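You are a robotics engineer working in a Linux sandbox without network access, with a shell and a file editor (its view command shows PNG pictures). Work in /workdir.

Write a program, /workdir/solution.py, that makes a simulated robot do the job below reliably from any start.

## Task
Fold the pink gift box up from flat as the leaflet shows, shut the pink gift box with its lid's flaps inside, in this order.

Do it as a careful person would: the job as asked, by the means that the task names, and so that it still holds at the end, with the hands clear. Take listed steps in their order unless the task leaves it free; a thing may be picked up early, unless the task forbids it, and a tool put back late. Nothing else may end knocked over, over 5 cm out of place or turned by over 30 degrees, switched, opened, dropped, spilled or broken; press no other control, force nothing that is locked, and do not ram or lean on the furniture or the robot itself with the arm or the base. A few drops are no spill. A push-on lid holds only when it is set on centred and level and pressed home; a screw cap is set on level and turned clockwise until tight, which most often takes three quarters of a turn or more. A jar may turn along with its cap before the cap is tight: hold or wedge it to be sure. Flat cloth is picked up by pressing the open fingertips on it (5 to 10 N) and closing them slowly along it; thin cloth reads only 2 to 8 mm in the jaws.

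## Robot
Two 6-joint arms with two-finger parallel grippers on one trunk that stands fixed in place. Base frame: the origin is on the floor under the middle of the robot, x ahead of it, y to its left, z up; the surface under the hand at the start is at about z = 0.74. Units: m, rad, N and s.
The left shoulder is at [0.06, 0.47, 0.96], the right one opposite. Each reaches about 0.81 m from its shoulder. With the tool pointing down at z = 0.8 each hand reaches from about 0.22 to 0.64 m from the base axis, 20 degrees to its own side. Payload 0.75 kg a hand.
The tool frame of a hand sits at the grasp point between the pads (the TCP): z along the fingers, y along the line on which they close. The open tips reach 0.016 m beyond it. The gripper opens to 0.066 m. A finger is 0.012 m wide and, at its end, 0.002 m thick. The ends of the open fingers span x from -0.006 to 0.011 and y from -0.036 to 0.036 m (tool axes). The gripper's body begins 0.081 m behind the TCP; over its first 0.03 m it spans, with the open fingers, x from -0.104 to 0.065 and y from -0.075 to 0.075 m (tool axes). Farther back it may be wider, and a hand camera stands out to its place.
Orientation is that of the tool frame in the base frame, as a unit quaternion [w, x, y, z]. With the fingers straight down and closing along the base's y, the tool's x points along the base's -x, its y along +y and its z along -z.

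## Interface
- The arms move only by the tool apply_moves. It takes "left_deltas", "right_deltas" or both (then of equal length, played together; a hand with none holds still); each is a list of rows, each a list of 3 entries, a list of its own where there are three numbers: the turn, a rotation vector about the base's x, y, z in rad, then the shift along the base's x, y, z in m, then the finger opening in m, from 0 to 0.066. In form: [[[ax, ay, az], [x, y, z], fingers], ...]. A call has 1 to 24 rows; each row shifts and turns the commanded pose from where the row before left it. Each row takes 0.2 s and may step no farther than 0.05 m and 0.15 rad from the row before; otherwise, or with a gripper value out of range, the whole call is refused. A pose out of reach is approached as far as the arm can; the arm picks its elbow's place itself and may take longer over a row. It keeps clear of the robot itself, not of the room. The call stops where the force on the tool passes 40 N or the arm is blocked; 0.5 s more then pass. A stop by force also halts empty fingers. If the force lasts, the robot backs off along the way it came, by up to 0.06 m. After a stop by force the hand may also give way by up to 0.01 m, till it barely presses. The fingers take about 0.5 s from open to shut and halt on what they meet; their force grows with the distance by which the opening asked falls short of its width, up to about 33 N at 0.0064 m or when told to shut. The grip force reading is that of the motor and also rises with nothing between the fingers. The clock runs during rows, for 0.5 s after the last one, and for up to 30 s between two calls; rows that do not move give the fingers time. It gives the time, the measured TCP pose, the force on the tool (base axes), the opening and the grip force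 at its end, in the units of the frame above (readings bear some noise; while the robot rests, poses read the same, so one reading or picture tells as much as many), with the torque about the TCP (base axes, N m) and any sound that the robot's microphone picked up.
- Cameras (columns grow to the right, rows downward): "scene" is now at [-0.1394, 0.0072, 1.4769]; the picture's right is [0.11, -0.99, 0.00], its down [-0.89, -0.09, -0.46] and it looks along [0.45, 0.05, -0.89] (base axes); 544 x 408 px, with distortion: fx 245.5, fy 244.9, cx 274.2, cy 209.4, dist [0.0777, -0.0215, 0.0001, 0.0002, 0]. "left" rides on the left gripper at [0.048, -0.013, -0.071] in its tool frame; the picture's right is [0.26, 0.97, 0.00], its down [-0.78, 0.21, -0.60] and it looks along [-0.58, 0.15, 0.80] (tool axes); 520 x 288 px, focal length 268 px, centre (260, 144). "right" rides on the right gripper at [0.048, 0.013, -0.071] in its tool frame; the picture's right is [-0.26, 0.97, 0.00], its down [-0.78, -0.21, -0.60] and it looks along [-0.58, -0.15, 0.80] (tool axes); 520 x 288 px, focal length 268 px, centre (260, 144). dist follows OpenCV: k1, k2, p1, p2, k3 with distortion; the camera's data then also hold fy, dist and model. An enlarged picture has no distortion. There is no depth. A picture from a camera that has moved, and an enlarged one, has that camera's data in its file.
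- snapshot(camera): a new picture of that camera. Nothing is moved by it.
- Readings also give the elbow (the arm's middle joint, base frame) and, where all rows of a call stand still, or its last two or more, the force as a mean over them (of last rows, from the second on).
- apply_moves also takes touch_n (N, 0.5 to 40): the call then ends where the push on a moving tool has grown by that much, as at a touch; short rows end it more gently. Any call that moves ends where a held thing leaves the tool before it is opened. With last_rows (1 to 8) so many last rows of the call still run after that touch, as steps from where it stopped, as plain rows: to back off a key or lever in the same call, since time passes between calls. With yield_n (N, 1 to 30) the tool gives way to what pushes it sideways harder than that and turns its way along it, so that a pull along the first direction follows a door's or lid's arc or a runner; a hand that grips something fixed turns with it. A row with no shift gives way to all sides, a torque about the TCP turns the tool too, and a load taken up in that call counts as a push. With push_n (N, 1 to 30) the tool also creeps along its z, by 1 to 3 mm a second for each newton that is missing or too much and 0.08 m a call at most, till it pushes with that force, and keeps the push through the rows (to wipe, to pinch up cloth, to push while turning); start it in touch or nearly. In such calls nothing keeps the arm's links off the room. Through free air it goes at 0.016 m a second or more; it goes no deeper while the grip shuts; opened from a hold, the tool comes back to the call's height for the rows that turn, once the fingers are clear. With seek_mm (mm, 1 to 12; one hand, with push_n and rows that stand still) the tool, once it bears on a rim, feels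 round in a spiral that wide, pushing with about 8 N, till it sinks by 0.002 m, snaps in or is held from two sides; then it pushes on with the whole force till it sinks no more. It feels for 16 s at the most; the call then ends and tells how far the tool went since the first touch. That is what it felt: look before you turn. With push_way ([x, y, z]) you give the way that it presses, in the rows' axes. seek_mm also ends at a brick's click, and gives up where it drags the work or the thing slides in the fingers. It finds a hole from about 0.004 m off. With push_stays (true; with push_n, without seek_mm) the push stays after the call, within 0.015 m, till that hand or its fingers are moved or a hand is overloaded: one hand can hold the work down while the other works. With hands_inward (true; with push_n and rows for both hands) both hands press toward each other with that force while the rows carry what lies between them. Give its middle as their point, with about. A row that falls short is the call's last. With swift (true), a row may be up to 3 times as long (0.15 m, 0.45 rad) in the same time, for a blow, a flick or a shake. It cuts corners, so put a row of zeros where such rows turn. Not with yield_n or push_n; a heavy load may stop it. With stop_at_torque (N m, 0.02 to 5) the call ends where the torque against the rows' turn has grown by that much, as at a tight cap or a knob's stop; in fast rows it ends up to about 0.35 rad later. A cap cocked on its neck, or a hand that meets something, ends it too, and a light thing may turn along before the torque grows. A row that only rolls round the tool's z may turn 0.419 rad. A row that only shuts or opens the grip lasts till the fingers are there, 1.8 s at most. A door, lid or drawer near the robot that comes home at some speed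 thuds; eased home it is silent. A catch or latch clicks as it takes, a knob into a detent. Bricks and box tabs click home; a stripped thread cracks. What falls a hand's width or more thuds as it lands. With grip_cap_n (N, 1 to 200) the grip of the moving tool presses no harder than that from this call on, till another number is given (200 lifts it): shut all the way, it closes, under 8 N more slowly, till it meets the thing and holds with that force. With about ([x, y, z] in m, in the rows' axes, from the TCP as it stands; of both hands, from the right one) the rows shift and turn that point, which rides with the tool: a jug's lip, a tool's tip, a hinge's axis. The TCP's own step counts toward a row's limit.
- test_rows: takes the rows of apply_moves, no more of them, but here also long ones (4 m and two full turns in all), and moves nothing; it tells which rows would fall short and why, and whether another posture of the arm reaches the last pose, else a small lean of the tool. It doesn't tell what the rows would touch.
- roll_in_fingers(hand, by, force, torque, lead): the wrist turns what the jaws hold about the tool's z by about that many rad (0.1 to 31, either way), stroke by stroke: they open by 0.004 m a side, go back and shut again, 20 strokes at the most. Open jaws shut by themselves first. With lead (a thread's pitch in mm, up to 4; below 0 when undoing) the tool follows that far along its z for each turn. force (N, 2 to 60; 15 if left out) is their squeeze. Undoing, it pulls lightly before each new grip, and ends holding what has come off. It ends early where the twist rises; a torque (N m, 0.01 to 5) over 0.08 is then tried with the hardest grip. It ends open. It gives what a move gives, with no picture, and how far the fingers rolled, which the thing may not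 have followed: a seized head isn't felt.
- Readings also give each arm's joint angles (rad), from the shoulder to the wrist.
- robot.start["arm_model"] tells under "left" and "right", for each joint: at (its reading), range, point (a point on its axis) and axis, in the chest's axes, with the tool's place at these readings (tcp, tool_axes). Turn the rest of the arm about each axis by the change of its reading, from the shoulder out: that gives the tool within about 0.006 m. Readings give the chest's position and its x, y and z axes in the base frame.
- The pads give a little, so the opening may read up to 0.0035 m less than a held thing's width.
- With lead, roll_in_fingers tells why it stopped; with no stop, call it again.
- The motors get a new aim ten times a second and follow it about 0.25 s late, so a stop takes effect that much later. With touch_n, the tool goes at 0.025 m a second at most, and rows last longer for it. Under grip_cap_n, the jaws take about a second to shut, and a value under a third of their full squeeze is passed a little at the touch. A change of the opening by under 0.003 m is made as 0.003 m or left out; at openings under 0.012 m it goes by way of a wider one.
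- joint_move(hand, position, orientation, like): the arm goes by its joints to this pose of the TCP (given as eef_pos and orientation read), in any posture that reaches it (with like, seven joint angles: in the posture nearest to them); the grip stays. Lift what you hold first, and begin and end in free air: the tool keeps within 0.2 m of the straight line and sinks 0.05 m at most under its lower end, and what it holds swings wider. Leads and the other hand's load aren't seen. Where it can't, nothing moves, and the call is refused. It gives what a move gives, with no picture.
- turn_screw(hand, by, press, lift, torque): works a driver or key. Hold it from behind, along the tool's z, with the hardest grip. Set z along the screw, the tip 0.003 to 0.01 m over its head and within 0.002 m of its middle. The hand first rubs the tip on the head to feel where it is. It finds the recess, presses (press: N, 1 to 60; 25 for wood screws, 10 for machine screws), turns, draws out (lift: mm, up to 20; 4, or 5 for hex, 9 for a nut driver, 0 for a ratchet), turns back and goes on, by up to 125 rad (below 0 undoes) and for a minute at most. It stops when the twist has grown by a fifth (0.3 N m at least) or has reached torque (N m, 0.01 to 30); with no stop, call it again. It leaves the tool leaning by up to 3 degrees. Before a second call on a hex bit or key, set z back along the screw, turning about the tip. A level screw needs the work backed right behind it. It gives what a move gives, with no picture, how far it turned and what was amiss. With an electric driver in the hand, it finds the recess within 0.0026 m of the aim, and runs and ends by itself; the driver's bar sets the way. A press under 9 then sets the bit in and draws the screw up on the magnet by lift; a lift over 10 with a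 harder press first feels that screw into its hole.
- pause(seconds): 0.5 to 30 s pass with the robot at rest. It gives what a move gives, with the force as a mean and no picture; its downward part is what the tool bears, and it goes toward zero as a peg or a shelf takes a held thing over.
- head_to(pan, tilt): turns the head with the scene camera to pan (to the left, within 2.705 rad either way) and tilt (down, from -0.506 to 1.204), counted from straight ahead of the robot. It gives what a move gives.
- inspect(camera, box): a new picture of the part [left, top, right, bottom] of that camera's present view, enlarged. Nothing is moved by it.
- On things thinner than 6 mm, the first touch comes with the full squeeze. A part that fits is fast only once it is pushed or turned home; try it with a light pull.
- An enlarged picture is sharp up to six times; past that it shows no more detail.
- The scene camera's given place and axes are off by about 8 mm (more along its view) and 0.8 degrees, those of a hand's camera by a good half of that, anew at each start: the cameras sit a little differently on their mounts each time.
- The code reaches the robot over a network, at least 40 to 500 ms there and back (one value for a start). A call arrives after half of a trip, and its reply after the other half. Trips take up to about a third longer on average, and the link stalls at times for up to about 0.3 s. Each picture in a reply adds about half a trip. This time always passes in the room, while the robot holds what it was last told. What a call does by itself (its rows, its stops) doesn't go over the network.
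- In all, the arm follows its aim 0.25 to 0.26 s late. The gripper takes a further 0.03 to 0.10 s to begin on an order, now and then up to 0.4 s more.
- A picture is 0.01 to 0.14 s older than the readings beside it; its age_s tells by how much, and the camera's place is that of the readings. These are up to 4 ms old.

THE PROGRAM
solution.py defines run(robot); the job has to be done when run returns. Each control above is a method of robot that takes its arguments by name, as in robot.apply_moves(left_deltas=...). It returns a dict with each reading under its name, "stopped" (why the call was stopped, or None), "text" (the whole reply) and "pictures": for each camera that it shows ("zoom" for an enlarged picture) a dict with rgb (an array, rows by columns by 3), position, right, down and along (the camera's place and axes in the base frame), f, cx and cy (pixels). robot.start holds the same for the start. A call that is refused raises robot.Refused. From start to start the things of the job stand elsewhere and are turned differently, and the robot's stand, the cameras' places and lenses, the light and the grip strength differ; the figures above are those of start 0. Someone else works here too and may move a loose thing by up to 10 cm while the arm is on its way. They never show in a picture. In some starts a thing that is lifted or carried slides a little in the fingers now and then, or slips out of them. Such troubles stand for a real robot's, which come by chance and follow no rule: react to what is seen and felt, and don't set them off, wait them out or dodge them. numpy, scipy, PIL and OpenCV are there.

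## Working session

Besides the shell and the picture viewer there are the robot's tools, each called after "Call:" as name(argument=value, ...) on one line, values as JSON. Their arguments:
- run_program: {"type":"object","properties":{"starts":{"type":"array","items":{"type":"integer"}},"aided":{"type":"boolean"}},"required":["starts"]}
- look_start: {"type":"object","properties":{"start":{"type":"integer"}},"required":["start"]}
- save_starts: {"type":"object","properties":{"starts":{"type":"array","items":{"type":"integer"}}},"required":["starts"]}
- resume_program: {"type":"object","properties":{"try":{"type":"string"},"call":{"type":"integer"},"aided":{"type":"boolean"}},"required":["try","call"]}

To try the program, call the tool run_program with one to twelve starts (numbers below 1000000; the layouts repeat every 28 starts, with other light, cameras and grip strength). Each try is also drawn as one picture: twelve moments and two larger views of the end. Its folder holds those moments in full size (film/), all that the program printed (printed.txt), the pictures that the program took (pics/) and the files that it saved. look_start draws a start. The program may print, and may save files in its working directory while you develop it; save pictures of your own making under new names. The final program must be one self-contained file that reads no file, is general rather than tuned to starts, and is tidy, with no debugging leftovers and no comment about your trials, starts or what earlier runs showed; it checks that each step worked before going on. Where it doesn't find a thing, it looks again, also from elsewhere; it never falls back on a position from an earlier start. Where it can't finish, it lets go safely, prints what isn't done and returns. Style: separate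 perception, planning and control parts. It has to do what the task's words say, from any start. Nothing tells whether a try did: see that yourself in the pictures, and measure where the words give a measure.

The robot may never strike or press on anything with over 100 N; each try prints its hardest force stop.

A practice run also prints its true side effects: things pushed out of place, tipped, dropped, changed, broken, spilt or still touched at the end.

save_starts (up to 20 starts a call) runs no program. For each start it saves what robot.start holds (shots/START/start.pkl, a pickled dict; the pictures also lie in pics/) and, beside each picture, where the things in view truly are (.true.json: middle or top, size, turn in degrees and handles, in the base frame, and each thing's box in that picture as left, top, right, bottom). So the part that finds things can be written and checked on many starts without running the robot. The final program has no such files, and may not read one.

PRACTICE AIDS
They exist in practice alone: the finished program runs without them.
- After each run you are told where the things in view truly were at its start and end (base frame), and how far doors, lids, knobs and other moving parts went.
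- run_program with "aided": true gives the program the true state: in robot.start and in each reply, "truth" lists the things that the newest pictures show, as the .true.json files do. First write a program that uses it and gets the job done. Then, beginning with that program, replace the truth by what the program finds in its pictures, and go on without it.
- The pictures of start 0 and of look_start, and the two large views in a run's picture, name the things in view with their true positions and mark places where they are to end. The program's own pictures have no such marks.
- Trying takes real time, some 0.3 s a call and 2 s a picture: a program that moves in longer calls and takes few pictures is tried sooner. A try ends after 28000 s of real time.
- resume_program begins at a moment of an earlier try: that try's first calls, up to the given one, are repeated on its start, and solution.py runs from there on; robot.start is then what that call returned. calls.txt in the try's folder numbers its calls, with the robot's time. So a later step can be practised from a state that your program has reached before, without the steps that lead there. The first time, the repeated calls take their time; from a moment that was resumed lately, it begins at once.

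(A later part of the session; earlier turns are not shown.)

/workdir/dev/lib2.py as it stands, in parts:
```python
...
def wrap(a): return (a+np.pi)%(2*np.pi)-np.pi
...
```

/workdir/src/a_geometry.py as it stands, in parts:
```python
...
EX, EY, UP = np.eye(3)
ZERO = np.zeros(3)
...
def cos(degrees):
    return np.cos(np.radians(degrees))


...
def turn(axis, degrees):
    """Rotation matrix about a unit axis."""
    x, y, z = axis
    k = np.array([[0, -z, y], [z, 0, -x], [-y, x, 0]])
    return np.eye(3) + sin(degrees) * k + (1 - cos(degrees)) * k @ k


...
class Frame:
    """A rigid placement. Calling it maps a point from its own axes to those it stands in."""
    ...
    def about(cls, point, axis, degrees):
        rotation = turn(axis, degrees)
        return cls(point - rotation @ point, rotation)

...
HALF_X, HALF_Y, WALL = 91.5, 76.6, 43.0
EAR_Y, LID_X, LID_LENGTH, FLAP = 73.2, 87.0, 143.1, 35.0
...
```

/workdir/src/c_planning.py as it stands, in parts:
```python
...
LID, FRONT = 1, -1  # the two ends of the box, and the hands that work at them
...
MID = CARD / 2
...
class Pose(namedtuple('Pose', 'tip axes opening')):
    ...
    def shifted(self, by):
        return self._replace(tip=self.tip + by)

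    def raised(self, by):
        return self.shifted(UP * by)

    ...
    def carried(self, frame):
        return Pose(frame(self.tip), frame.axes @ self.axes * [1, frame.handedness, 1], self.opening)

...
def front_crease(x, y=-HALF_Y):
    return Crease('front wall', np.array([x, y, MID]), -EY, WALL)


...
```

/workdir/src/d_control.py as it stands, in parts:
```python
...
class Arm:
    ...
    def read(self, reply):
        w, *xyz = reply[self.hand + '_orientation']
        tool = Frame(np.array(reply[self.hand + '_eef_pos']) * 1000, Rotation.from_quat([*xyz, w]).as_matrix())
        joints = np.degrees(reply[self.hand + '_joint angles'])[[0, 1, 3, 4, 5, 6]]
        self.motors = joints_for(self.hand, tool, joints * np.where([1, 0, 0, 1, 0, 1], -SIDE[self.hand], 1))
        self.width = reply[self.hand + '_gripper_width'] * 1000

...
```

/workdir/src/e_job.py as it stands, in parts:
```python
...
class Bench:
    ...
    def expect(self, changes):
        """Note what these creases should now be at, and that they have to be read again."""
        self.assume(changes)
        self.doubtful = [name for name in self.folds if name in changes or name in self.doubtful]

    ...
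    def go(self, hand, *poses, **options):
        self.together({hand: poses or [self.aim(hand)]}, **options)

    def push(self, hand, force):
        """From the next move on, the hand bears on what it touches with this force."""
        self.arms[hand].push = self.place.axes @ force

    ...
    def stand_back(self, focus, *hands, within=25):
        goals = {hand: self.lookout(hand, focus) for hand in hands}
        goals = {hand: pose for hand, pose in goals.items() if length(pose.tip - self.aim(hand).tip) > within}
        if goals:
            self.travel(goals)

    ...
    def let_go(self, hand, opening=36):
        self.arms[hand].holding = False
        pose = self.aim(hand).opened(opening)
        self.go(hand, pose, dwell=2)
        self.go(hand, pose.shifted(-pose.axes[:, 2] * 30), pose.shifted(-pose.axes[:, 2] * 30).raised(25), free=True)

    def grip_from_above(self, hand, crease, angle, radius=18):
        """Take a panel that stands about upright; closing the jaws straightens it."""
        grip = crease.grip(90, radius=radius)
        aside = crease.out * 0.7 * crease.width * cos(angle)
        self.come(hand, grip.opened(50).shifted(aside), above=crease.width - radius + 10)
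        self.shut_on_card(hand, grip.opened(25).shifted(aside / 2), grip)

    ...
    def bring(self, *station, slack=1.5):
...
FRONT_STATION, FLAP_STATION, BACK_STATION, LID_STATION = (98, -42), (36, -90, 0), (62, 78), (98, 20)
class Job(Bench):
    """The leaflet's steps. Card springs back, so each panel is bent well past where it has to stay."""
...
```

```bash
cd /workdir; cat src/a_geometry.py; cat src/c_planning.py
```

```text
"""Folds a flat mailer box up with two arms and shuts its lid.

Lengths are in mm, angles in degrees and forces in N. Moves are planned in the box's own axes.
"""
import re
from collections import Counter, namedtuple
from contextlib import suppress
from itertools import product

import cv2
import numpy as np
from scipy.ndimage import map_coordinates
from scipy.optimize import least_squares
from scipy.spatial.transform import Rotation

# ======================================================================== geometry

EX, EY, UP = np.eye(3)
ZERO = np.zeros(3)
TABLE_Z = 740.0


class Mishap(Exception):
    """Something did not go as planned; the step under way has to start over."""


def sin(degrees):
    return np.sin(np.radians(degrees))


def cos(degrees):
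    return np.cos(np.radians(degrees))


def heading(v):
    return np.degrees(np.arctan2(v[1], v[0]))


def length(v):
    return float(np.linalg.norm(v))


def turn(axis, degrees):
    """Rotation matrix about a unit axis."""
    x, y, z = axis
    k = np.array([[0, -z, y], [z, 0, -x], [-y, x, 0]])
    return np.eye(3) + sin(degrees) * k + (1 - cos(degrees)) * k @ k


def to_vector(rotation):
    return np.degrees(Rotation.from_matrix(rotation).as_rotvec())


def from_vector(vector):
    return Rotation.from_rotvec(np.radians(vector)).as_matrix()


class Frame:
    """A rigid placement. Calling it maps a point from its own axes to those it stands in."""

    def __init__(self, origin=ZERO, axes=np.eye(3)):
        self.origin, self.axes = np.array(origin, float), np.array(axes, float)

    @classmethod
    def level(cls, origin, yaw):
        return cls(origin, turn(UP, yaw))

    @classmethod
    def about(cls, point, axis, degrees):
        rotation = turn(axis, degrees)
        return cls(point - rotation @ point, rotation)

    def __call__(self, point):
        return np.asarray(point, float) @ self.axes.T + self.origin

    def __matmul__(self, other):
        return Frame(self(other.origin), self.axes @ other.axes)

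    def inverse(self):
        return Frame(-self.origin @ self.axes, self.axes.T)

    @property
    def yaw(self):
        return heading(self.axes[:, 0])

    @property
    def handedness(self):
        return 1 if np.linalg.det(self.axes) > 0 else -1


# ======================================================================== the blank
# Box axes: origin under the middle of the base, Y toward the lid, X away from the robot. Where the
# lid lies to the robot's right, these axes are mirrored and the hands swap their parts.

CARD = 3.0
HALF_X, HALF_Y, WALL = 91.5, 76.6, 43.0
EAR_Y, LID_X, LID_LENGTH, FLAP = 73.2, 87.0, 143.1, 35.0
LID_START = HALF_Y + WALL
LID_END = LID_START + LID_LENGTH


class Panel:
    """A convex piece of card. Its outline, on the flat blank, begins with its own crease."""

    def __init__(self, name, parent, outline, creases=(0,)):
        self.name, self.parent = name, parent
        corners = np.c_[np.array(outline, float), np.zeros(len(outline))]
        sides = np.roll(corners, -1, 0) - corners
        ways = sides / np.linalg.norm(sides, axis=1)[:, None]
        normals = np.cross(ways, UP)
        normals *= np.sign(normals[0] @ (corners[0] - corners.mean(0)))
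        self.hinge, self.axis = corners[0] + UP * CARD / 2, np.cross(UP, normals[0])
        self.planes = np.vstack([normals, UP, -UP])
        self.offsets = np.r_[(normals * corners).sum(1), CARD, 0]
        self.pink = np.array([k in creases for k in range(len(corners))] + [True, True])
        marks = [(corner + side * (k + 0.5) / n + UP * z, way)
                 for corner, side, way in zip(corners, sides, ways)
                 for n in [max(1, round(length(side) / 5))] for k in range(n) for z in (0, CARD)]
        self.marks, self.ways = (np.array(column) for column in zip(*marks))


def blank_panels():
    def band(x0, y0, x1, y1):
        return [(-x0, y0), (x0, y0), (x1, y1), (-x1, y1)]

    panels = [
        Panel('base', None, band(HALF_X, -HALF_Y, HALF_X, HALF_Y), (0, 1, 2, 3)),
        Panel('front wall', 'base', band(93.3, -HALF_Y, 93.3, -119.6), (0, 2)),
        Panel('wall top', 'front wall', band(89.3, -119.6, 89.3, -126.4), (0, 2)),
        Panel('inner wall', 'wall top', band(89.3, -126.4, 86.5, -167.3)),
        Panel('back wall', 'base', band(92, HALF_Y, 92, LID_START), (0, 2)),
        Panel('lid', 'back wall', band(LID_X, LID_START, LID_X, LID_END), (0, 1, 2, 3)),
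        Panel('flap', 'lid', band(82.2, LID_END, 70.6, LID_END + FLAP))]
    for which, sign in (('near', -1), ('far', 1)):
        def placed(*outline):
            return [(sign * x, y) for x, y in outline]

        side = which + ' side'
        panels += [
            Panel(side, 'base', placed((HALF_X, -EAR_Y), (HALF_X, EAR_Y), (135, EAR_Y),
                                       (135, -EAR_Y)), (0, 1, 3)),
            Panel(which + ' front ear', side, placed((94.8, -EAR_Y), (133.2, -EAR_Y), (133.2, -109),
                                                     (123.3, -128.8), (94.8, -128.8))),
            Panel(which + ' back ear', side, placed((94.8, EAR_Y), (133.2, EAR_Y), (133.2, 104.5),
                                                    (123.3, 124), (94.8, 124))),
            Panel(which + ' tab', 'inner wall', placed((33, -167.3), (68.5, -167.3), (65.5, -170.3),
                                                       (35.5, -170.3))),
            Panel(which + ' wing', 'lid', placed((LID_X, 126.8), (LID_X, 256.5), (122.4, 243), (122.4, 163),
                                                 (108, 140), (101.6, 133), (94, 128)))]
    return panels


PANELS = blank_panels()
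FLAT = {panel.name: 0.0 for panel in PANELS}


def unfold(folds):
    """The frame of each panel in the box's axes, for these crease angles."""
    frames = {None: Frame()}
    for panel in PANELS:
        frames[panel.name] = frames[panel.parent] @ Frame.about(panel.hinge, panel.axis, folds[panel.name])
    return frames


# ======================================================================== the arms

LEFT, RIGHT = HANDS = 'left', 'right'
SIDE = {LEFT: 1, RIGHT: -1}
SHOULDER = {hand: np.array([60, 470 * SIDE[hand], 960.0]) for hand in HANDS}
UPPER_ARM, FOREARM, WRIST_TO_TOOL = np.array([59.55, 0, 300]), 300.0, 199.8
JOINTS = ((UP, ZERO), (EY, UPPER_ARM), (EY, UP * FOREARM), (UP, ZERO), (EY, ZERO), (UP, UP * WRIST_TO_TOOL))
LOWEST = np.array([-174, -103, 15, -171, -103, -171])
HIGHEST = np.array([174, 69, 177, 171, 124, 171])
TIP = np.array([3.5, 0, 16])  # the middle of the fingertips, in the tool's axes
TIP_HALF_WIDTH, OPEN = 4.9, 66.0
HAND_BODY = np.array([(x, side * y, z) for x, y in ((-104, 22), (0, 75), (65, 28)) for side in (-1, 1)
                      for z in (-81, -111)])
TRUNK = 177.0  # the robot lets no part of a hand come nearer than this x


def arm_frames(hand, joints):
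    """A frame at each joint, from the shoulder out, and last that of the tool."""
    frames = [Frame(SHOULDER[hand])]
    for (axis, link), angle in zip(JOINTS, joints):
        rotation = turn(axis, angle)
        frames.append(frames[-1] @ Frame(rotation @ link, rotation))
    return frames


def tool_frame(hand, joints):
    return arm_frames(hand, joints)[-1]


def joints_for(hand, tool, near=None):
    """The joint angles for a tool frame: nearest to those given, else in the usual posture."""
    wrist = tool(-UP * WRIST_TO_TOOL) - SHOULDER[hand]
    upper, crook = length(UPPER_ARM), heading(UPPER_ARM[[2, 0]])
    cosine = (wrist @ wrist - upper ** 2 - FOREARM ** 2) / (2 * upper * FOREARM)
    elbow = np.degrees(np.arccos(np.clip(cosine, -1, 1)))
    pitch = heading((wrist[2], length(wrist[:2]))) - heading((upper + FOREARM * cos(elbow), FOREARM * sin(elbow)))
    rest = (turn(UP, heading(wrist)) @ turn(EY, pitch + elbow)).T @ tool.axes
    joints = np.array([heading(wrist), pitch - crook, elbow + crook, heading(rest[:, 2]),
                       heading((rest[2, 2], length(rest[:2, 2]))), heading((-rest[2, 0], rest[2, 1]))])
    if near is None:
        return joints
    flipped = joints * [1, 1, 1, 1, -1, 1] + [0, 0, 0, 180, 0, 180]
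    return near + min(((option - near + 180) % 360 - 180 for option in (joints, flipped)), key=length)


# ======================================================================== planning

LID, FRONT = 1, -1  # the two ends of the box, and the hands that work at them
NEAR, FAR = -1, 1
FLANKS = {NEAR: 'near', FAR: 'far'}
ENDS = {FRONT: 'front', LID: 'back'}
RAKE = {NEAR: 18, FAR: 5}
SLANTS = range(0, 51, 5)
DOWN = np.diag([-1.0, 1.0, -1.0])
MID = CARD / 2
SHUT_WALL = 87  # the back wall's angle once the lid's wings have hooked in behind the ears
SPRUNG = 70  # a bend at the front wall's top that shows it has been rolled in before


class Pose(namedtuple('Pose', 'tip axes opening')):
    """A hand: the point midway between its fingertips, the tool's axes and the jaws' opening."""

    def shifted(self, by):
        return self._replace(tip=self.tip + by)

    def raised(self, by):
        return self.shifted(UP * by)

    def opened(self, opening):
        return self._replace(opening=opening)

    def carried(self, frame):
        return Pose(frame(self.tip), frame.axes @ self.axes * [1, frame.handedness, 1], self.opening)

    @property
    def tool(self):
        return Frame(self.tip - self.axes @ TIP, self.axes)


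def lean(toward, tilt, roll=0):
    """Tool axes: the fingers lean by tilt from straight down toward a heading; unrolled, the jaws are level."""
    return turn(UP, toward) @ turn(EY, -tilt) @ DOWN @ turn(UP, roll)


def finger_at(point, axes, opening, way):
    """The pose that has, of the two fingertips, the one farther along this way at the point."""
    return Pose(point - np.sign(axes[:, 1] @ way) * axes[:, 1] * opening / 2, axes, opening)


def resting_on(point, axes, overlap=0):
    """Shut fingers whose lower edge rests on a point, so far behind their tips."""
    downward = -np.sign(round(axes[2, 0], 3)) * axes[:, 0]
    return Pose(point + axes[:, 2] * overlap - downward * (TIP_HALF_WIDTH + 0.1 * overlap), axes, 0.0)


def trunk_room(arm, pose):
    return tool_frame(arm.hand, joints_for(arm.hand, pose.tool) - arm.offsets)(HAND_BODY)[:, 0].min() - TRUNK


def elbow_room(arm, poses):
    """The least margin, over these poses, from the joints' limits, a straight wrist, the table and the trunk."""
    joints, room = None, np.inf
    for pose in poses:
        joints = joints_for(arm.hand, pose.tool, joints)
        room = min(room, 2 * (67 - joints[1]), joints[2] - 29, joints[4] - 10, 115 - joints[4],
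                   160 - abs(joints[3]), 160 - abs(joints[5]),
                   pose.tool(HAND_BODY)[:, 2].min() - TABLE_Z - 12, trunk_room(arm, pose) + 3)
    return room


def first_in_reach(arm, place, options, plan):
    """The first option whose planned poses leave the arm room enough, else the one that leaves most."""
    best = []
    for option in options:
        best.append((elbow_room(arm, [pose.carried(place) for pose in plan(option)]), option))
        if best[-1][0] > 6:
            break
    return max(best, key=lambda entry: entry[0])[1]


def on_edge(toward, tilt, flank=FAR):
    """Leaning tool axes with one finger above the other, and the long side of the hand's body toward a flank."""
    return min((lean(toward, tilt, roll) for roll in (90, -90)), key=lambda axes: flank * axes[0, 0])


def leans(toward, tilt, flank):
    """Tool axes for a pressing hand, the wished-for ones first; with a flank, on edge toward it."""
    options = [(swing, other) for swing in range(-40, 41, 10) for other in range(15, 51, 5)]
    return [on_edge(toward + swing, other, flank) if flank else lean(toward + swing, other)
            for swing, other in sorted(options, key=lambda option: abs(option[0]) / 2 + abs(option[1] - tilt))]


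def polar(radius, angle, behind=0.0):
    """In a crease's cross-section (outward, up): a point of a panel at this angle, or so far behind it."""
    return np.array([radius * cos(angle) + behind * sin(angle), radius * sin(angle) - behind * cos(angle)])


class Crease(namedtuple('Crease', 'name hinge out width toward slant rake', defaults=(0, 0, 18))):
    """A spot on a crease at which a hand works, with its jaws across the crease.

    out: the way in which the panel lies when flat. The fingers lean along the crease, toward a
    heading, by slant. A tilt above zero tips the hand's body inward, over the box; to scoop the
    panel up, it is tipped outward by rake.
    """

    def at(self, spot):
        return self.hinge + self.out * spot[0] + UP * spot[1]

    def axes(self, tilt):
        return turn(np.cross(self.out, UP), tilt) @ lean(self.toward, self.slant)

    def outer_finger(self, spot, tilt, opening):
        return finger_at(self.at(spot), self.axes(tilt), opening, self.out)

    def inner_finger(self, spot, tilt, opening=0.0):
        return finger_at(self.at(spot), self.axes(tilt), opening, -self.out)

    def behind_edge(self, angle, tilt, depth, gap, opening=OPEN):
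        """The outer finger a gap outside the panel's edge, its tip so deep below that edge."""
        return self.outer_finger(polar(self.width, angle) + polar(-depth, 90 + tilt, MID + gap), tilt, opening)

    def grip(self, angle, opening=0.0, radius=18):
        return Pose(self.at(polar(radius, angle)), self.axes(angle - 90), opening)

    def clamp(self, angle, pin=-42, depth=9):
        """The inner fingertip pins the card inside the crease; the outer finger holds the panel at this angle."""
        span = polar(self.width, angle, MID) - (pin, MID)
        opening = np.sqrt(max(span @ span - depth ** 2, 0))
        tilt = heading(span) - heading((opening, depth))
        if angle > 90 + tilt:
            span = polar(self.width - depth, angle, MID) - (pin, MID)
            tilt, opening = heading(span), length(span)
        return self.inner_finger((pin, MID), tilt, min(opening - 2, OPEN))

    def slants(self, choices=SLANTS):
        return [self._replace(slant=slant) for slant in sorted(choices, key=lambda slant: abs(slant - self.slant))]


def side_crease(flank, y, hand):
    hinge = np.array([flank * HALF_X, y, MID])
    return Crease(FLANKS[flank] + ' side', hinge, flank * EX, 43.5, -90 * hand, 20, RAKE[flank])


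def wing_crease(flank, y, hand):
    hinge = np.array([flank * LID_X, y, MID])
    return Crease(FLANKS[flank] + ' wing', hinge, flank * EX, 35.4, -90 * hand, 20, RAKE[flank])


def front_crease(x, y=-HALF_Y):
    return Crease('front wall', np.array([x, y, MID]), -EY, WALL)


FLAP_CREASE = Crease('flap', np.array([-58, LID_END, MID]), EY, FLAP)


def scoop_way(crease, start):
    """The poses that scoop a panel up with the outer finger: beside it, raising it, and closing on it."""
    tilt, angles = -crease.rake, np.linspace(start, 70, 8)
    upright = 90 + 0.8 * tilt
    if start < 14:
        depths, gap = crease.rake * (0.89 - angles / 360), 3.7 + 0.35 * crease.rake
    else:
        depths, gap = np.full(8, min(crease.width * sin(start) - 4.5, 16)), 10
    return (crease.behind_edge(start, tilt, depths[0], gap),
            [crease.behind_edge(angle, tilt, depth, -2) for angle, depth in zip(angles, depths)],
            [crease.behind_edge(upright, upright - 90, 17, 0, opening) for opening in (OPEN, 50, 35, 20, 8)]
            + [crease.grip(upright)])


def hoist_way(crease, top):
    """Gripping a near panel, lift the card so that it tips over about the matching far crease."""
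    span = 2 * abs(crease.hinge[0])
    return [crease.grip(90).shifted(span * np.array([1 - cos(angle), 0, sin(angle)]))
            for angle in np.linspace(0, top, 7)]


def ear_grip(flank, end, angle, flip):
    """The grip on an ear at this angle to its side wall, which is tipped outward a little as the ear goes round."""
    along = np.array([-flank * sin(angle), end * cos(angle), 0])
    across = flip * np.array([flank * cos(angle), end * sin(angle), 0])
    tipped = turn(EY, flank * 9 * abs(sin(angle)) ** 0.7)
    return Pose(np.array([flank * HALF_X, end * EAR_Y, 0]) + tipped @ (UP * 22 + along * 34),
                tipped @ np.c_[np.cross(across, -UP), across, -UP], 0.0)


def front_push(crease, wall, bend, tilt, opening):
    """The inner fingertip behind the inner wall, for this angle of the front wall and this bend at its top."""
    return crease.inner_finger(polar(WALL, wall) + polar(35, wall + bend, MID), tilt, opening)


def front_way(crease, start, bend):
    """The poses that push the front wall upright, that bend its top over the ears, and that begin to roll it down.

    The inner finger pushes behind the inner wall; if that is bent away already, the outer one takes the front wall.
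    """
    def outside(wall, tilt, opening):
        return crease.outer_finger(polar(30, wall, MID), tilt, opening)

    walls = np.linspace(start, 90, 4)
    if bend > SPRUNG:
        return ([outside(wall, -35, OPEN) for wall in walls], [outside(90, -35, 44), roll_over(crease, 34, 51, -27, 2)],
                [outside(92, -30, 42), outside(92, -10, 38), roll_over(crease, 32, 22, -6, -1)])
    bend = max(bend, 0)
    return ([front_push(crease, wall, bend, -30, 55) for wall in walls],
            [front_push(crease, 90, angle, -27, 55) for angle in np.linspace(bend, 78, 4)[1:]]
            + [front_push(crease, 89, 80, -27, 55)],
            [roll_over(crease, 37, 33, -22, 6), roll_over(crease, 32, 22, -16, 2)])


def roll_over(crease, inward, up, tilt, gap):
    """The inner fingertip at a spot on the inner wall, the outer one a gap off the front wall."""
    return crease.inner_finger((-inward, up), tilt, min((inward + MID + gap) / cos(tilt), OPEN))


def lid_point(wall, slope, along, above=MID):
    """A point over the lid's outer face; slope is the sum of the back wall's and the lid's angles."""
    y, z = polar(WALL, wall) + polar(along, slope, above)
    return np.array([0, HALF_Y + y, MID + z])


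PROP = np.array([0, HALF_Y + MID, 27.5])


def under_lid(y, z):
    """The upper finger of the hand behind the box at this spot, the lower one clear of the table."""
    opening = np.clip((z - 58.5) * 2 / sin(70), 0, OPEN)
    return finger_at(np.array([0, y, z]), on_edge(-90, 70), opening, UP)


def lid_prop(tilt):
    """The lower finger against the upright back wall; the less the tilt, the farther the upper one bends the lid."""
    return finger_at(PROP, on_edge(-90, tilt), OPEN, -UP)


def flap_pinch(wall, slope, flap, radius=25):
    """One fingertip on the lid close to its end, the other on the flap."""
    upper = lid_point(wall, slope, LID_LENGTH - 20)
    span = upper - lid_point(wall, slope, LID_LENGTH, 0) - np.r_[0, polar(radius, slope + flap, MID)]
    return finger_at(upper, on_edge(90, heading(span[1:])), min(length(span), OPEN), EY)


def lid_press(slope, tilt=5, opening=52):
    """One fingertip on the lid close to its end, the other beyond that end."""
    return finger_at(lid_point(SHUT_WALL, slope, LID_LENGTH - 20), on_edge(90, tilt), opening, EY)


def calibration_poses(hand):
    """Poses over the blank that tell the errors of an arm's joints apart."""
    side = SIDE[hand]
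    return [Pose(np.array([x, side * y, TABLE_Z + z]), lean(-side * toward, tilt, side * roll), OPEN)
            for x, y, z, toward, tilt, roll in ((370, 170, 90, 0, 0, 0), (450, 130, 80, 0, -25, 0),
                                                (500, 70, 90, 90, 30, 0), (400, 120, 90, 90, 0, 0),
                                                (390, 20, 90, 90, 40, 0), (380, 100, 90, 90, 30, 90),
                                                (400, 30, 110, 90, 50, 180), (370, 130, 120, 90, 60, 100))]
```

```bash
cd /workdir; cat dev/mk; cat dev/wrap.py; cat dev/tr.py; cat dev/ed.py
```

```text
#!/usr/bin/env python3
"""mk [final] [until=..] [watch=a,b] [from=RUN:START:CALL,...]"""
import sys,glob,pickle,shutil,time
a=dict(x.split('=') if '=' in x else (x,1) for x in sys.argv[1:]); s=''.join(open(f).read() for f in sorted(glob.glob('/workdir/src/*.py')))
shutil.copytree('/workdir/src',time.strftime('/workdir/dev/bak/%d_%H%M%S'))
if 'final' not in a:
    S=[]
    for spec in filter(None,a.get('from','').split(',')):
        r,i,n=map(int,spec.split(':')); L=pickle.load(open(f'/workdir/runs/{r:03d}_start{i}/log.pkl','rb')); e=[e for e in L if e['n']==n][0]
        prev=[x['r'] for x in L if x['n']<=n and 'left_eef_pos' in x['r']][-1]
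        S.append((n,e['check'],prev,list(map(float,e['pic']['position']))))
    s+=f"\nSTATES={S!r}\nUNTIL={a.get('until')!r}\nWATCH={[w for w in a.get('watch','').split(',') if w]!r}\n"+open('/workdir/dev/wrap.py').read()
compile(s,'solution.py','exec'); open('/workdir/solution.py','w').write(s)


# ---------------- dev wrapper
import pickle, base64, time, traceback, zlib
np.set_printoptions(precision=1,suppress=True,linewidth=200)
AB=lambda n:''.join(w[0] for w in n.split()).upper() if ' ' in n else n
class Stop(BaseException): pass
class Spy:
    def __init__(s,robot,n): s.robot,s.n,s.log,s.start,s.Refused,s.t,s.job=robot,n,[],robot.start,robot.Refused,0,None; s.truth={}; s.fresh={}; s.out=open('out.txt','w'); s.task=''
    def say(s,*a): print(s.n,*a,file=s.out,flush=True)
    def __getattr__(s,name):
        def call(**k):
            r=getattr(s.robot,name)(**k); s.n+=1; s.t=r.get('t',s.t); e=dict(n=s.n,name=name,task=s.task,r={a:b for a,b in r.items() if a not in('pictures','text')})
            if name in('snapshot','inspect'):
                s.fresh={x['name'][13:].strip():x for x in r.get('truth') or [] if x['name'].startswith('pink gift box')}; s.truth.update(s.fresh)
                p=dict(next(iter(r['pictures'].values()))); p['rgb']=cv2.imencode('.jpg',p['rgb'][...,::-1],[cv2.IMWRITE_JPEG_QUALITY,96,cv2.IMWRITE_JPEG_SAMPLING_FACTOR,cv2.IMWRITE_JPEG_SAMPLING_FACTOR_444])[1]; e['pic']=p; e['cam']=k['camera']; e['true']=s.state()
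                if s.job: e['belief']=(s.job.place.origin,s.job.place.axes,dict(s.job.folds),list(s.job.doubtful))
            else:
                e['r'].pop('truth',None)
                for l in r['text'].split('\n'):
                    if any(w in l for w in ('reach','sound','heard','click','stopp','short','block','thud')) and 'left the tool' not in l: s.say('!!',l.replace('out of reach, approached as far as the arm can','').replace('(the readings are from after the stop); the commanded pose is now the measured one','')[:130])
            s.log.append(e); return r
        return call
    def state(s):
        t=s.truth
        if '' not in t or 'left side' not in t or 'right side' not in t: return None
        piv=lambda n:np.array(t[n]['pivot'][:2])*1000; sw=piv('left side')[0]>piv('right side')[0]; f={}
        for n,x in t.items():
            if 'now' in x: f[n.replace('left','far' if sw else 'near').replace('right','near' if sw else 'far').replace('lid ','')]=x['now']
        d=(piv('right side')-piv('left side'))*(-1 if sw else 1)
        return (*(np.array(t['']['centre'][:2])*1000),heading(d),t[''].get('tilt',0)),f
def plain(o):
    if isinstance(o,Frame): return ('F',o.origin.tolist(),o.axes.tolist())
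    if isinstance(o,np.ndarray): return ('A',o.tolist())
    if isinstance(o,dict): return {k:plain(v) for k,v in o.items()}
    return o.item() if isinstance(o,np.generic) else o
def fancy(o):
    if isinstance(o,tuple) and o and o[0]=='F': return Frame(o[1],o[2])
    if isinstance(o,tuple) and o and o[0]=='A': return np.array(o[1])
    if isinstance(o,dict): return {k:fancy(v) for k,v in o.items()}
    return o
class DevJob(Job):
    depth=0
    def dump(s):
        w=s.eyes.whole
        return plain(dict(job={k:v for k,v in s.__dict__.items() if k not in('eyes','motion','arms','spy','watch')},arms={h:dict(a.__dict__) for h,a in s.motion.arms.items()},clicks=s.motion.clicks,head=s.eyes.head,mounts=s.eyes.mounts,whole=w and dict(size=w.rgb.shape,focal=w.focal,centre=w.centre,camera=w.camera),bias=getattr(s.spy,'bias',None) if 'bias' in s.spy.__dict__ else None))
    def load(s,d):
        d=fancy(d); s.motion.clicks=d.get('clicks',2*d['job'].pop('locked',0)); s.__dict__.update(d['job']); s.eyes.head,s.eyes.mounts=d['head'],d['mounts']; w=d['whole']; s.eyes.whole=Picture(np.zeros(w['size'],np.uint8),w['focal'],w['centre'],w['camera']); s.spy.bias=d['bias']
        for h,a in s.motion.arms.items(): a.__dict__.update(d['arms'][h]); s.arms[SIDE[h]*s.place.handedness]=a
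    def next_step(s):
        step=super().next_step(); spy=s.spy
        if spy.log: spy.log[-1]['check']=s.dump()
        pickle.dump(spy.log,open('log.pkl','wb'))
        spy.count=spy.__dict__.get('count',0)+1
        if step and UNTIL and (spy.count>int(UNTIL) if UNTIL.isdigit() else UNTIL in step[0]): raise Stop
        spy.task=step[0] if step else 'end'; spy.say('==',spy.task,'t=%.0f'%spy.t); return step
    def compare(s,tag,folds=True):
        st=s.spy.state()
        if st is None: return s.spy.say(tag,'%.0f %.0f %.1f'%(*s.place.origin[:2],s.place.yaw),{AB(k):round(v) for k,v in s.folds.items() if abs(v)>4} if folds else '')
        (x,y,yaw,tilt),f=st; true=Frame.level((x,y,740),yaw); mine=Frame.level((*s.place.origin[:2],740),s.place.yaw)
        if s.spy.__dict__.get('bias') is None: s.spy.bias=true@mine.inverse()
        e=true.inverse()@s.spy.bias@mine; bad=max(abs(e.origin[0]),abs(e.origin[1]),abs(e.yaw)*2.5)>2.5; last=s.spy.__dict__.setdefault('last',dict(FLAT))
        if folds or bad: s.spy.say(tag,'%.0f %.0f %.1f'%(x,y,yaw),'tilt %s'%tilt if tilt else '','ERR %.0f %.0f %.1f'%(*e.origin[:2],e.yaw) if bad else '',*[f'{AB(n)}={v:.0f}'+(f'(saw {s.folds[n]:.0f})' if abs(v-s.folds[n])>4 else '') for n,v in f.items() if folds and (abs(v-last[n])>2.5 or abs(v-s.folds[n])>4)])
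        if folds: last.update(f)
    def read_creases(s,hands):
        s.depth=1
        try: super().read_creases(hands)
        finally: s.depth=0; s.compare(' seen')
    def track(s):
        v=super().track()
        if not s.depth: s.compare(' track',False)
        return v
    def calibrate(s):
        super().calibrate(); s.spy.say('cal',*[a.offsets for a in s.motion.arms.values()],'edge %.0f'%s.edge,'%.0f %.0f'%tuple(s.place.origin[:2]))
    def retreat(s):
        import sys; s.spy.say('MISHAP',str(sys.exc_info()[1])[:90],'/'.join(f'{f.name}:{f.lineno}' for f in traceback.extract_tb(sys.exc_info()[2])[1:4])); s.peek(); super().retreat()
    def retreat0(s): Job.retreat(s)
    def peek(s,*a):
        s.eyes.box(s.place,s.folds); st=s.spy.state(); last=s.spy.__dict__.get('last',FLAT)
        if st and 'roll' in s.spy.task and st[1].get('inner wall',0)>80:
            p,q,r=np.cumsum([st[1][n] for n in('front wall','wall top','inner wall')]); a+=('off %.1f z %.2f tilt %s'%(-(43*cos(p)+6.8*cos(q)+43.9*cos(r)),1.5+43*sin(p)+6.8*sin(q)+43.9*sin(r),st[0][3]),); last=st[1]
        s.spy.say('  .',*a,*(['%.0f %.0f %.0f'%st[0][:3]]+[f'{AB(n)}={v:.0f}' for n,v in st[1].items() if abs(v-last[n])>2.5] if st else []),*[f"{'L' if h>0 else 'F'}{s.pose(h).tip.round()}e{(s.pose(h).tip-s.aim(h).tip).round()}w{s.arms[h].width:.0f}".replace('.','').replace('  ',' ') for h in s.arms if s.aim(h).tip[2]<125])
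    def together(s,paths,**k):
        super().together(paths,**k)
        if any(w in s.spy.task for w in WATCH) and not k.get('free'):
            import sys; f=sys._getframe(1)
            while f.f_code.co_name in('go','together'): f=f.f_back
            if f.f_code.co_name not in('come','steer','hold_down','let_go','retreat'): s.peek(f.f_code.co_name[:6])
def run(robot):
    STATE=min(STATES,key=lambda x:min(length(np.array(x[3])-p['position']) for p in robot.start['pictures'].values())) if STATES else None
    spy=Spy(robot,STATE[0] if STATE else 0)
    if STATE: spy.start=STATE[2]
    job=DevJob(spy); job.spy=spy; spy.job=job
    if STATE: job.load(STATE[1])
    try: spy.say("UNDONE", job.work())
    except Stop: pass
    except Exception: spy.say(traceback.format_exc())
    finally: spy.say('end t=%.0f'%spy.t); pickle.dump(spy.log,open('log.pkl','wb'))
"""tr RUN START FROM TO : true place at each picture"""
exec(open('/workdir/dev/w.py').read())
r,st,a,b=map(int,sys.argv[1:5]); last={}
for e in log(r,st):
    if a<=e['n']<=b:
        if e.get('true'):
            (x,y,yaw,t),f=e['true']; print(e['n'],e['cam'][0],'%.0f %.0f %.1f'%(x,y,yaw),t or '',*['%s=%.0f'%(AB(n),v) for n,v in f.items() if last and abs(v-last.get(n,0))>3],end=' | '); last=f
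        elif len(sys.argv)>5 and 'left_eef_pos' in e['r']: print('\n',e['n'],*['%s%s w%.0f F%s'%(h[0],(np.array(e['r'][h+'_eef_pos'])*1000-[0,0,740]).round(),e['r'][h+'_gripper_width']*1000,np.round(e['r'][h+'_wrist_force'])) for h in HANDS if h[0] in sys.argv[5]],end=' ')
import glob,re
def rep(a,b,n=1):
    hits=[f for f in sorted(glob.glob('/workdir/src/*.py')) if a in open(f).read()]
    assert len(hits)==1,(hits,a[:80]); s=open(hits[0]).read(); assert s.count(a)==n,(s.count(a),a[:80]); open(hits[0],'w').write(s.replace(a,b))
def redef(name,new,indent=4):
    """replace a def (method with indent=4, function with indent=0) by new text"""
    pat=re.compile(r'^'+' '*indent+r'def '+name+r'\(.*?(?=\n\n'+(r'    (?:def |@|#)|\n\n\n' if indent else r'\n')+r'|\n?\Z)',re.S|re.M)
    hits=[f for f in sorted(glob.glob('/workdir/src/*.py')) if pat.search(open(f).read())]
    assert len(hits)==1,(hits,name); s=open(hits[0]).read(); assert len(pat.findall(s))==1,name
    open(hits[0],'w').write(pat.sub(lambda m:new.strip('\n'),s))
```

```bash
cd /workdir; cat src/b_vision.py
```

```text
# ======================================================================== perception

Picture = namedtuple('Picture', 'rgb focal centre camera')
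Outline = namedtuple('Outline', 'marks pixels inward weight')
Sighting = namedtuple('Sighting', 'place folds matched share')

MARKS = np.vstack([panel.marks for panel in PANELS])
MARK_WAYS = np.vstack([panel.ways for panel in PANELS])
MARK_PANEL = np.concatenate([[k] * len(panel.marks) for k, panel in enumerate(PANELS)])


def disc(radius):
    return cv2.getStructuringElement(cv2.MORPH_ELLIPSE, (2 * radius + 1, 2 * radius + 1))


def sample(image, pixels, order=1):
    return map_coordinates(image, [pixels[..., 1], pixels[..., 0]], order=order, mode='nearest')


def largest_patch(mask):
    """The pixels of the largest connected patch of a mask."""
    count, labels, stats, _ = cv2.connectedComponentsWithStats(mask.astype(np.uint8))
    if count < 2:
        raise Mishap('a picture does not show what it should')
    return np.argwhere(labels == 1 + stats[1:, cv2.CC_STAT_AREA].argmax())[:, ::-1]


def project(picture, points, camera=None):
    seen = (camera or picture.camera).inverse()(points)
    return picture.centre + picture.focal * seen[..., :2] / np.maximum(seen[..., 2:], 1)


class View:
    """A picture, sorted into pink card, the table's red rim and the robot's dark body."""

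    def __init__(self, picture):
        rgb, self.focal, self.centre, self.camera = picture
        rgb = cv2.GaussianBlur(rgb.astype(np.float32), (0, 0), 0.7)
        self.grey = rgb.mean(2)
        red, blue = ((rgb[..., k] - rgb[..., 1]) / (self.grey + 10) for k in (0, 2))
        self.rim = (red > 0.5) & (blue < 0.02)
        off_rim = cv2.dilate(self.rim.astype(np.uint8), disc(2)) == 0
        sure = (red > 0.17) & off_rim & (self.grey > 60)
        level = np.percentile(red[sure], 30) if sure.sum() > 300 else 0.27
        self.card = np.clip((red - level) / 0.26 + 1.04, 0, 1) * off_rim
        dark = (self.grey < 0.5 * np.percentile(self.grey, 85)) & (self.card < 0.7) & (red > level - 0.42)
        body = cv2.morphologyEx((dark & off_rim).astype(np.uint8), cv2.MORPH_OPEN, disc(4))
        hidden = cv2.dilate(cv2.morphologyEx(body, cv2.MORPH_CLOSE, disc(5)), disc(4))
        hidden[[0, 1, -2, -1]] = hidden[:, [0, 1, -2, -1]] = 1
        self.hidden = hidden.astype(np.float32)

    def rays(self, pixels):
        flat = (pixels - self.centre) / self.focal
        return np.c_[flat, np.ones(len(flat))] @ self.camera.axes.T

    def on_level(self, pixels, z):
        rays = self.rays(pixels)
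        return self.camera.origin + rays * ((z - self.camera.origin[2]) / rays[:, 2:])


class Shape:
    """The modelled box with given crease angles, in its own axes."""

    def __init__(self, folds):
        self.frames = unfold(folds)
        axes = np.array([self.frames[panel.name].axes for panel in PANELS])[MARK_PANEL]
        origins = np.array([self.frames[panel.name].origin for panel in PANELS])[MARK_PANEL]
        self.points = np.einsum('nij,nj->ni', axes, MARKS) + origins
        self.ways = np.einsum('nij,nj->ni', axes, MARK_WAYS)

    def cast(self, eye, rays):
        """For each ray: whether it first meets a pink face (cut edges are grey), and how far off."""
        depth, pink = np.full(len(rays), np.inf), np.zeros(len(rays), bool)
        for panel in PANELS:
            frame = self.frames[panel.name]
            planes = panel.planes @ frame.axes.T
            rate = planes @ rays.T + 1e-12
            reach = (panel.offsets - planes @ (eye - frame.origin))[:, None] / rate
            entries = np.where(rate < 0, reach, -np.inf)
            entry = entries.max(0)
            hit = (entry < np.where(rate > 0, reach, np.inf).min(0)) & (entry > 0) & (entry < depth)
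            depth[hit], pink[hit] = entry[hit], panel.pink[entries[:, hit].argmax(0)]
        return pink, depth

    def outline(self, view, place, with_hidden=False):
        """The borders of pink that the view should show of the box at this place."""
        points = place(self.points)
        pixels, depth = project(view, points), view.camera.inverse()(points)[:, 2]
        marks = np.flatnonzero((depth > 30) & (with_hidden | (sample(view.hidden, pixels) < 0.5)))
        pixels = pixels[marks]
        along = project(view, place(self.points + self.ways)[marks]) - pixels
        scale = np.linalg.norm(along, axis=1) + 1e-9
        across = along[:, ::-1] * [-1, 1] / scale[:, None]
        rays = view.rays(np.vstack([pixels + 1.2 * across, pixels - 1.2 * across])) @ place.axes
        pink, far = (v.reshape(2, -1) for v in self.cast(place.inverse()(view.camera.origin), rays))
        keep = (pink[0] != pink[1]) & (far.min(0) > depth[marks] - 6)
        inward = across * np.where(pink[0], 1, -1)[:, None]
        marks, pixels, inward, spacing = marks[keep], pixels[keep], inward[keep], 5 * scale[keep]
        off, beside = (np.abs(pixels @ way.T - (pixels * way).sum(1)) for way in (inward, inward[:, ::-1] * [-1, 1]))
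        twins = ((off < 2) & (beside < spacing / 2) & (inward @ inward.T > 0.9)).sum(1)
        return Outline(marks, pixels, inward, np.minimum(spacing / 6, 1.5) / np.maximum(twins, 1))


def border_offsets(view, edge, reach):
    """How far inward of each modelled border the nearest seen one lies (inf where none does)."""
    steps = np.arange(-reach - 2, reach + 3)
    probes = edge.pixels[:, None] + steps[:, None] * edge.inward[:, None]
    card = sample(view.card, probes)
    before, after = card[:, :-1], card[:, 1:]
    crossing = (before < 0.6) & (after >= 0.6) & (sample(view.hidden, probes)[:, 1:] < 0.5)
    where = np.where(crossing, steps[:-1] + (0.6 - before) / np.maximum(after - before, 1e-6), np.inf)
    nearest = where[np.arange(len(where)), np.abs(where).argmin(1)]
    return np.where(np.abs(nearest) <= reach, nearest, np.inf)


def seen_borders(view, place, shape, reach):
    """The modelled borders that have a seen one within reach, moved onto it."""
    edge = shape.outline(view, place)
    offsets = border_offsets(view, edge, reach)
    found = np.isfinite(offsets)
    marks, pixels, inward, weight = (column[found] for column in edge)
    return Outline(marks, pixels + inward * offsets[found, None], inward, weight)


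def agreement(views, places, folds):
    """Borders that the pictures bear out, less those that they lack."""
    shape, total = Shape(folds), 0.0
    for view, place in zip(views, places):
        edge = shape.outline(view, place)
        total += edge.weight @ (np.exp(-(border_offsets(view, edge, 6) / 3.5) ** 2) - 0.4)
    return total


def borne_out(views, places, folds):
    """For each panel: how much of its outline the views bear out, and how much of it they should show."""
    shape, matched, expected = Shape(folds), 0, 0
    for view, place in zip(views, places):
        edge = shape.outline(view, place)
        found = np.isfinite(border_offsets(view, edge, 2))
        matched += np.bincount(MARK_PANEL[edge.marks], edge.weight * found, len(PANELS))
        expected += np.bincount(MARK_PANEL[edge.marks], edge.weight, len(PANELS))
    return matched, expected


def sighting(views, places, folds):
    matched, expected = (part.sum() for part in borne_out(views, places, folds))
    return Sighting(places[0], folds, matched, (matched + 0.1) / (expected + 1))


def settle(views, borders, model, x, reach):
    """One robust least-squares step of a model toward seen borders.

    The model maps x, whose entries count in expected errors, to the box's place as each view has
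    it and to the crease angles.
    """
    def misses(at):
        places, folds = model(at)
        points = Shape(folds).points
        return np.concatenate([((project(view, place(points[seen.marks])) - seen.pixels) * seen.inward).sum(1)
                               for view, place, seen in zip(views, places, borders)])

    unit, miss = np.eye(len(x)), misses(x)
    slope = np.array([(misses(x + 1e-3 * way) - miss) * 1e3 for way in unit]).T
    step, soft = np.zeros(len(x)), float(reach)
    for _ in range(6):
        weight = np.concatenate([seen.weight for seen in borders]) / (1 + ((miss + slope @ step) / soft) ** 2) ** 2 / 6
        step = -np.linalg.solve(slope.T * weight @ slope + unit, slope.T @ (weight * miss) + x)
        soft = max(soft / 1.6, reach / 4, 1.2)
    return x + step


def align(views, model, x, reaches):
    """Fit a model (see settle) to the views, pairing borders over ever shorter reaches."""
    for reach in reaches:
        places, folds = model(x)
        shape = Shape(folds)
        x = settle(views, [seen_borders(view, place, shape, reach) for view, place in zip(views, places)],
                   model, x, reach)
    return x


def nudge(x, shift, swing):
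    return Frame(x[:3] * shift, from_vector(x[3:6] * swing))


def refine(views, place, folds, doubt, reaches=(8, 5, 3, 3)):
    """Fit the box's place on the table and its creases, each as far as it is in doubt.

    The first view's camera is trusted; the others may be turned a little.
    """
    def model(x):
        moved = place @ Frame.level((x[0] * 8, x[1] * 8, 0), x[2] * 3)
        bent = {name: folds[name] + doubt[name] * dx for name, dx in zip(doubt, x[3:])}
        turns = x[3 + len(doubt):].reshape(-1, 3)
        return [moved] + [view.camera @ Frame(ZERO, from_vector(0.4 * dx)) @ view.camera.inverse() @ moved
                          for view, dx in zip(views[1:], turns)], {**folds, **bent}

    return model(align(views, model, np.zeros(len(doubt) + 3 * len(views)), reaches))


def search(view, place, folds, span, swing, grain):
    """The place on a grid round the given one where the box's outline fits the view best."""
    shape, pixel = Shape(folds), length(view.camera.origin - place.origin) / view.focal
    edge = shape.outline(view, place, with_hidden=True)
    points, probe = shape.points[edge.marks[::2]], edge.inward[::2] * 0.6 * grain / pixel
    card = cv2.GaussianBlur(view.card, (0, 0), 0.5 * grain / pixel)
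    steps = np.arange(-span, span + 1, grain)
    shifts = np.array([(x, y, 0) for x in steps for y in steps])
    best = []
    for yaw in np.arange(-swing, swing + 0.1, grain / 3):
        turned = place @ Frame.about(EY * 60, UP, yaw)
        pixels = project(view, turned(points) + shifts[:, None])
        contrast = sample(card, pixels + probe, 0) - sample(card, pixels - probe, 0)
        scores = (contrast * (1 - sample(view.hidden, pixels, 0))).sum(1)
        best.append((scores.max(), Frame(turned.origin + shifts[scores.argmax()], turned.axes)))
    return max(best, key=lambda option: option[0])[1]


def locate(view, place, folds, anywhere=False):
    """Find a box of known shape in one view, close to a place or anywhere round it."""
    if anywhere:
        place = search(view, place, folds, 144, 48, 12)
    return sighting([view], *refine([view], search(view, place, folds, 21, 6, 3), folds, {}))


def fit_blank(view, place, reaches):
    """The flat blank's place as a view has it whose camera is not yet calibrated."""
    pivot = Frame(view.camera(UP * 120))

    def model(x):
        return [pivot @ nudge(x, 10, 3) @ pivot.inverse() @ place], FLAT

    return sighting([view], *model(align([view], model, np.zeros(6), reaches)))


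def find_blank(view):
    """The flat blank, whichever way round it lies."""
    patch = largest_patch(cv2.morphologyEx((view.card > 0.6).astype(np.uint8), cv2.MORPH_CLOSE, disc(1)))
    middle = view.on_level(patch, TABLE_Z).mean(0)
    places = [search(view, Frame.level(middle, yaw) @ Frame(-EY * 55), FLAT, 72, 48, 9) for yaw in (0, 90, 180, 270)]
    places = [place if place.axes[0, 0] > 0 else place @ Frame(ZERO, np.diag([-1, 1, 1])) for place in places]
    return max((fit_blank(view, place, (12, 8, 5, 3, 3))._replace(place=place) for place in places),
               key=lambda seen: seen.matched)


def seek(views, places, folds, names, margin):
    """Try these creases over their whole range; they change only where that fits better by the margin."""
    angles = np.arange(-4.0, 125, 4) if len(names) == 1 else np.arange(0.0, 110, 9)
    options = [{**folds, **dict(zip(names, option))} for option in product(angles, repeat=len(names))]
    scores = [agreement(views, places, option) for option in options]
    return options[np.argmax(scores)] if max(scores) > agreement(views, places, folds) + margin else folds


def read_creases(views, place, folds, doubtful):
    """Fit place and creases to several views, seeking the doubtful creases and any that are not where they were."""
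    doubt = {name: 5 if name in doubtful else 2.5 for name in folds if name != 'base' and 'tab' not in name}
    places, _ = refine(views, place, folds, {})
    chained = [(panel.parent, panel.name) for panel in PANELS if {panel.parent, panel.name} <= set(doubtful)]
    for names in chained + 2 * [(name,) for name in doubtful]:
        folds = seek(views, places, folds, names, 3)
    for panel, matched, expected in zip(PANELS, *borne_out(views, places, folds)):
        if panel.name in doubt and matched < 0.4 * expected - 2:
            folds = seek(views, places, folds, [panel.name], 0.4 * expected + 2)
    return sighting(views, *refine(views, places[0], folds, doubt))


def table_edge(view, z):
    """How far ahead of the robot the table begins, from the upper border of its red rim."""
    rim = cv2.morphologyEx(view.rim.astype(np.uint8), cv2.MORPH_OPEN, np.ones((3, 9), np.uint8))
    columns = np.flatnonzero(rim.any(0))
    if len(columns) < 40:
        raise Mishap("the table's edge is not in sight")
    return float(np.median(view.on_level(np.c_[columns, rim.argmax(0)[columns] - 0.5], z)[:, 0]))


def fingertip_corners(views, hand):
    """The four corners of the open fingertips, in the pictures of that hand's own camera."""
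    grey = np.percentile([view.grey for view in views], 85, axis=0)
    zoom, width = 3, grey.shape[1]
    grey = cv2.resize(grey, None, fx=zoom, fy=zoom, interpolation=cv2.INTER_CUBIC)[:, ::SIDE[hand]]
    corners = []
    for (left, right, top, bottom), ways in (((110, 225, 20, 135), ((1, -1), (1, 0.3))),
                                             ((300, 410, 65, 175), ((0, -1), (-1, -0.1)))):
        part = grey[zoom * top:zoom * bottom, zoom * left:zoom * right]
        dark = part < 0.55 * np.percentile(part, 10) + 0.45 * np.percentile(part, 65)
        finger = largest_patch(cv2.morphologyEx(dark.astype(np.uint8), cv2.MORPH_OPEN, disc(2)))
        corners += [(finger[np.argsort(finger @ way)[-5:]].mean(0) - 1) / zoom + (left, top) for way in ways]
    return np.array(corners) if hand == LEFT else np.array(corners) * [-1, 1] + [width - 1, 0]


def camera_shift(hand, views, tool):
    """How far a hand's camera truly sits from its stated place, in its own axes.

    tool: the tool frame when the first of the views was taken.
    """
    seen = fingertip_corners(views, hand)
    corners = tool([(x, side * SIDE[hand] * y, TIP[2]) for side in (-1, 1)
                    for x, y in ((TIP[0] + TIP_HALF_WIDTH, OPEN / 2 + 0.4), (TIP[0] - TIP_HALF_WIDTH, OPEN / 2))])

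    def misses(shift):
        return np.r_[(project(views[0], corners, views[0].camera @ Frame(shift)) - seen).ravel(), shift / 6]

    return Frame(least_squares(misses, ZERO, loss='soft_l1').x)


Calibration = namedtuple('Calibration', 'place offsets mounts head share')
JOINT_DOUBT = np.array([0.7, 0.5, 0.5, 2.5, 2.5, 2.5])


def calibrate(scene, shots, place):
    """Fit the joints' offsets and the cameras' mounts to views of the flat blank.

    shots: for each hand, a list of its camera's view and the joint angles read with it.
    """
    shape, views, borders, shifts = Shape(FLAT), [scene], [], {}
    for hand in HANDS:
        shifts[hand] = camera_shift(hand, [view for view, _ in shots[hand]], tool_frame(hand, shots[hand][0][1]))
        views += [view for view, _ in shots[hand]]
    for view in views:
        own = fit_blank(view, place, (45, 35, 25, 18, 12, 8, 5, 3, 3))
        seen = seen_borders(view, own.place, shape, 2)
        borders.append(seen._replace(weight=seen.weight * own.share ** 3))

    def state(x):
        return Calibration(place @ Frame.level(x[:3] * (20, 20, 1), x[3] * 2),
                           dict(zip(HANDS, x[4:16].reshape(2, 6) * JOINT_DOUBT)),
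                           {hand: shifts[hand] @ nudge(dx, 0.5, 0.5) for hand, dx in zip(HANDS, x[16:28].reshape(2, 6))},
                           nudge(x[28:], 10, 1), None)

    def model(x):
        true = state(x)
        cameras = [scene.camera @ true.head] + [
            hand_camera(hand, view.camera, joints, true.offsets[hand], true.mounts[hand])
            for hand in HANDS for view, joints in shots[hand]]
        return [view.camera @ camera.inverse() @ true.place for view, camera in zip(views, cameras)], FLAT

    x = np.zeros(34)
    for reach in (60, 20, 8, 4):
        x = settle(views, borders, model, x, reach)
    x = align(views, model, x, (8, 4))
    return state(x)._replace(share=sighting(views, *model(x)).share)


def hand_camera(hand, stated, joints, offsets, mount):
    """Where a hand's camera truly is, given where the joints' readings put it."""
    return tool_frame(hand, joints + offsets) @ tool_frame(hand, joints).inverse() @ stated @ mount


class Eyes:
    """Takes pictures and gives them the cameras' true places, as far as these are known."""

    def __init__(self, robot):
        self.robot, self.head, self.mounts = robot, Frame(), dict.fromkeys(HANDS, Frame())
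        self.whole = None

    @staticmethod
    def unpack(picture):
        axes = Rotation.from_matrix(np.c_[picture['right'], picture['down'], picture['along']]).as_matrix()
        return Picture(picture['rgb'], picture['f'], np.array([picture['cx'], picture['cy']]) - 0.5,
                       Frame(np.array(picture['position']) * 1000, axes))

    def turn_head(self, pan):
        self.robot.head_to(pan=np.radians(pan), tilt=np.radians(52))
        self.robot.pause(seconds=0.5)
        self.whole = self.unpack(self.robot.snapshot(camera='scene')['pictures']['scene'])

    def scene(self, middle, half_width):
        """An enlarged view of the head's camera round a point."""
        size = np.array(self.whole.rgb.shape[1::-1])
        half = np.array([1, 0.75]) * self.whole.focal * half_width / self.whole.camera.inverse()(middle)[2]
        centre = np.clip(project(self.whole, middle), half, size - half)
        box = [int(round(v)) for v in (*(centre - half), *(centre + half))]
        picture = self.unpack(self.robot.inspect(camera='scene', box=box)['pictures']['zoom'])
        return View(picture._replace(camera=picture.camera @ self.head))

    def box(self, place, folds, margin=55):
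        """A view of the head's camera that takes in the whole box."""
        points = place(Shape(folds).points)
        low, high = points.min(0), points.max(0)
        return self.scene((low + high) / 2, max(high[1] - low[1], 250) / 2 + margin)

    def hand(self, arm):
        picture = self.unpack(self.robot.snapshot(camera=arm.hand)['pictures'][arm.hand])
        return View(picture._replace(
            camera=hand_camera(arm.hand, picture.camera, arm.motors, arm.offsets, self.mounts[arm.hand])))
```

```bash
cd /workdir; python3 - <<'E'
s=open('dev/mk').read()
s=s.replace("+open('/workdir/dev/wrap.py').read()","+open('/workdir/dev/wrap.py').read()+(open('/workdir/dev/'+a['x']).read() if 'x' in a else '')")
open('dev/mk','w').write(s)
E
cat > dev/x1.py <<'E'

def raise_back(self):
    self.bring(*BACK_STATION, slack=3)
    crease = front_crease(-25, -EAR_Y)
    grip = crease.grip(90, radius=16)
    def at(angle, lead):
        pose = grip.carried(Frame.about(np.array([0, HALF_Y, MID]), -EX, angle)).shifted((0, -angle / 5, -min(angle / 4, 5) * cos(angle)))
        return pose._replace(axes=turn(-EX, lead) @ pose.axes)
    self.stand_back(-150, FRONT)
    self.grip_from_above(LID, crease, 90, radius=16)
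    self.expect({'back wall': 36, 'lid': self.folds['lid']})
    self.push(LID, -UP * 2)
    for angle, lead in ((10, 5), (20, 12), (30, 15), (40, 15), (50, 15), (65, 12), (80, 6), (94, 0)):
        self.go(LID, at(angle, lead), step=25, dwell=2)
    self.go(LID, dwell=12)
    self.push(LID, ZERO)
    self.go(LID, *[at(a, 0).raised(5) for a in (80, 65, 50, 35, 20, 10)], grip, step=30)
    self.let_go(LID, 40)
Job.raise_back = raise_back
E
dev/mk watch=back until=1 x=x1.py from=72:13:471,72:15:453,72:14:485,72:10:529
```

```text
(no output)
```

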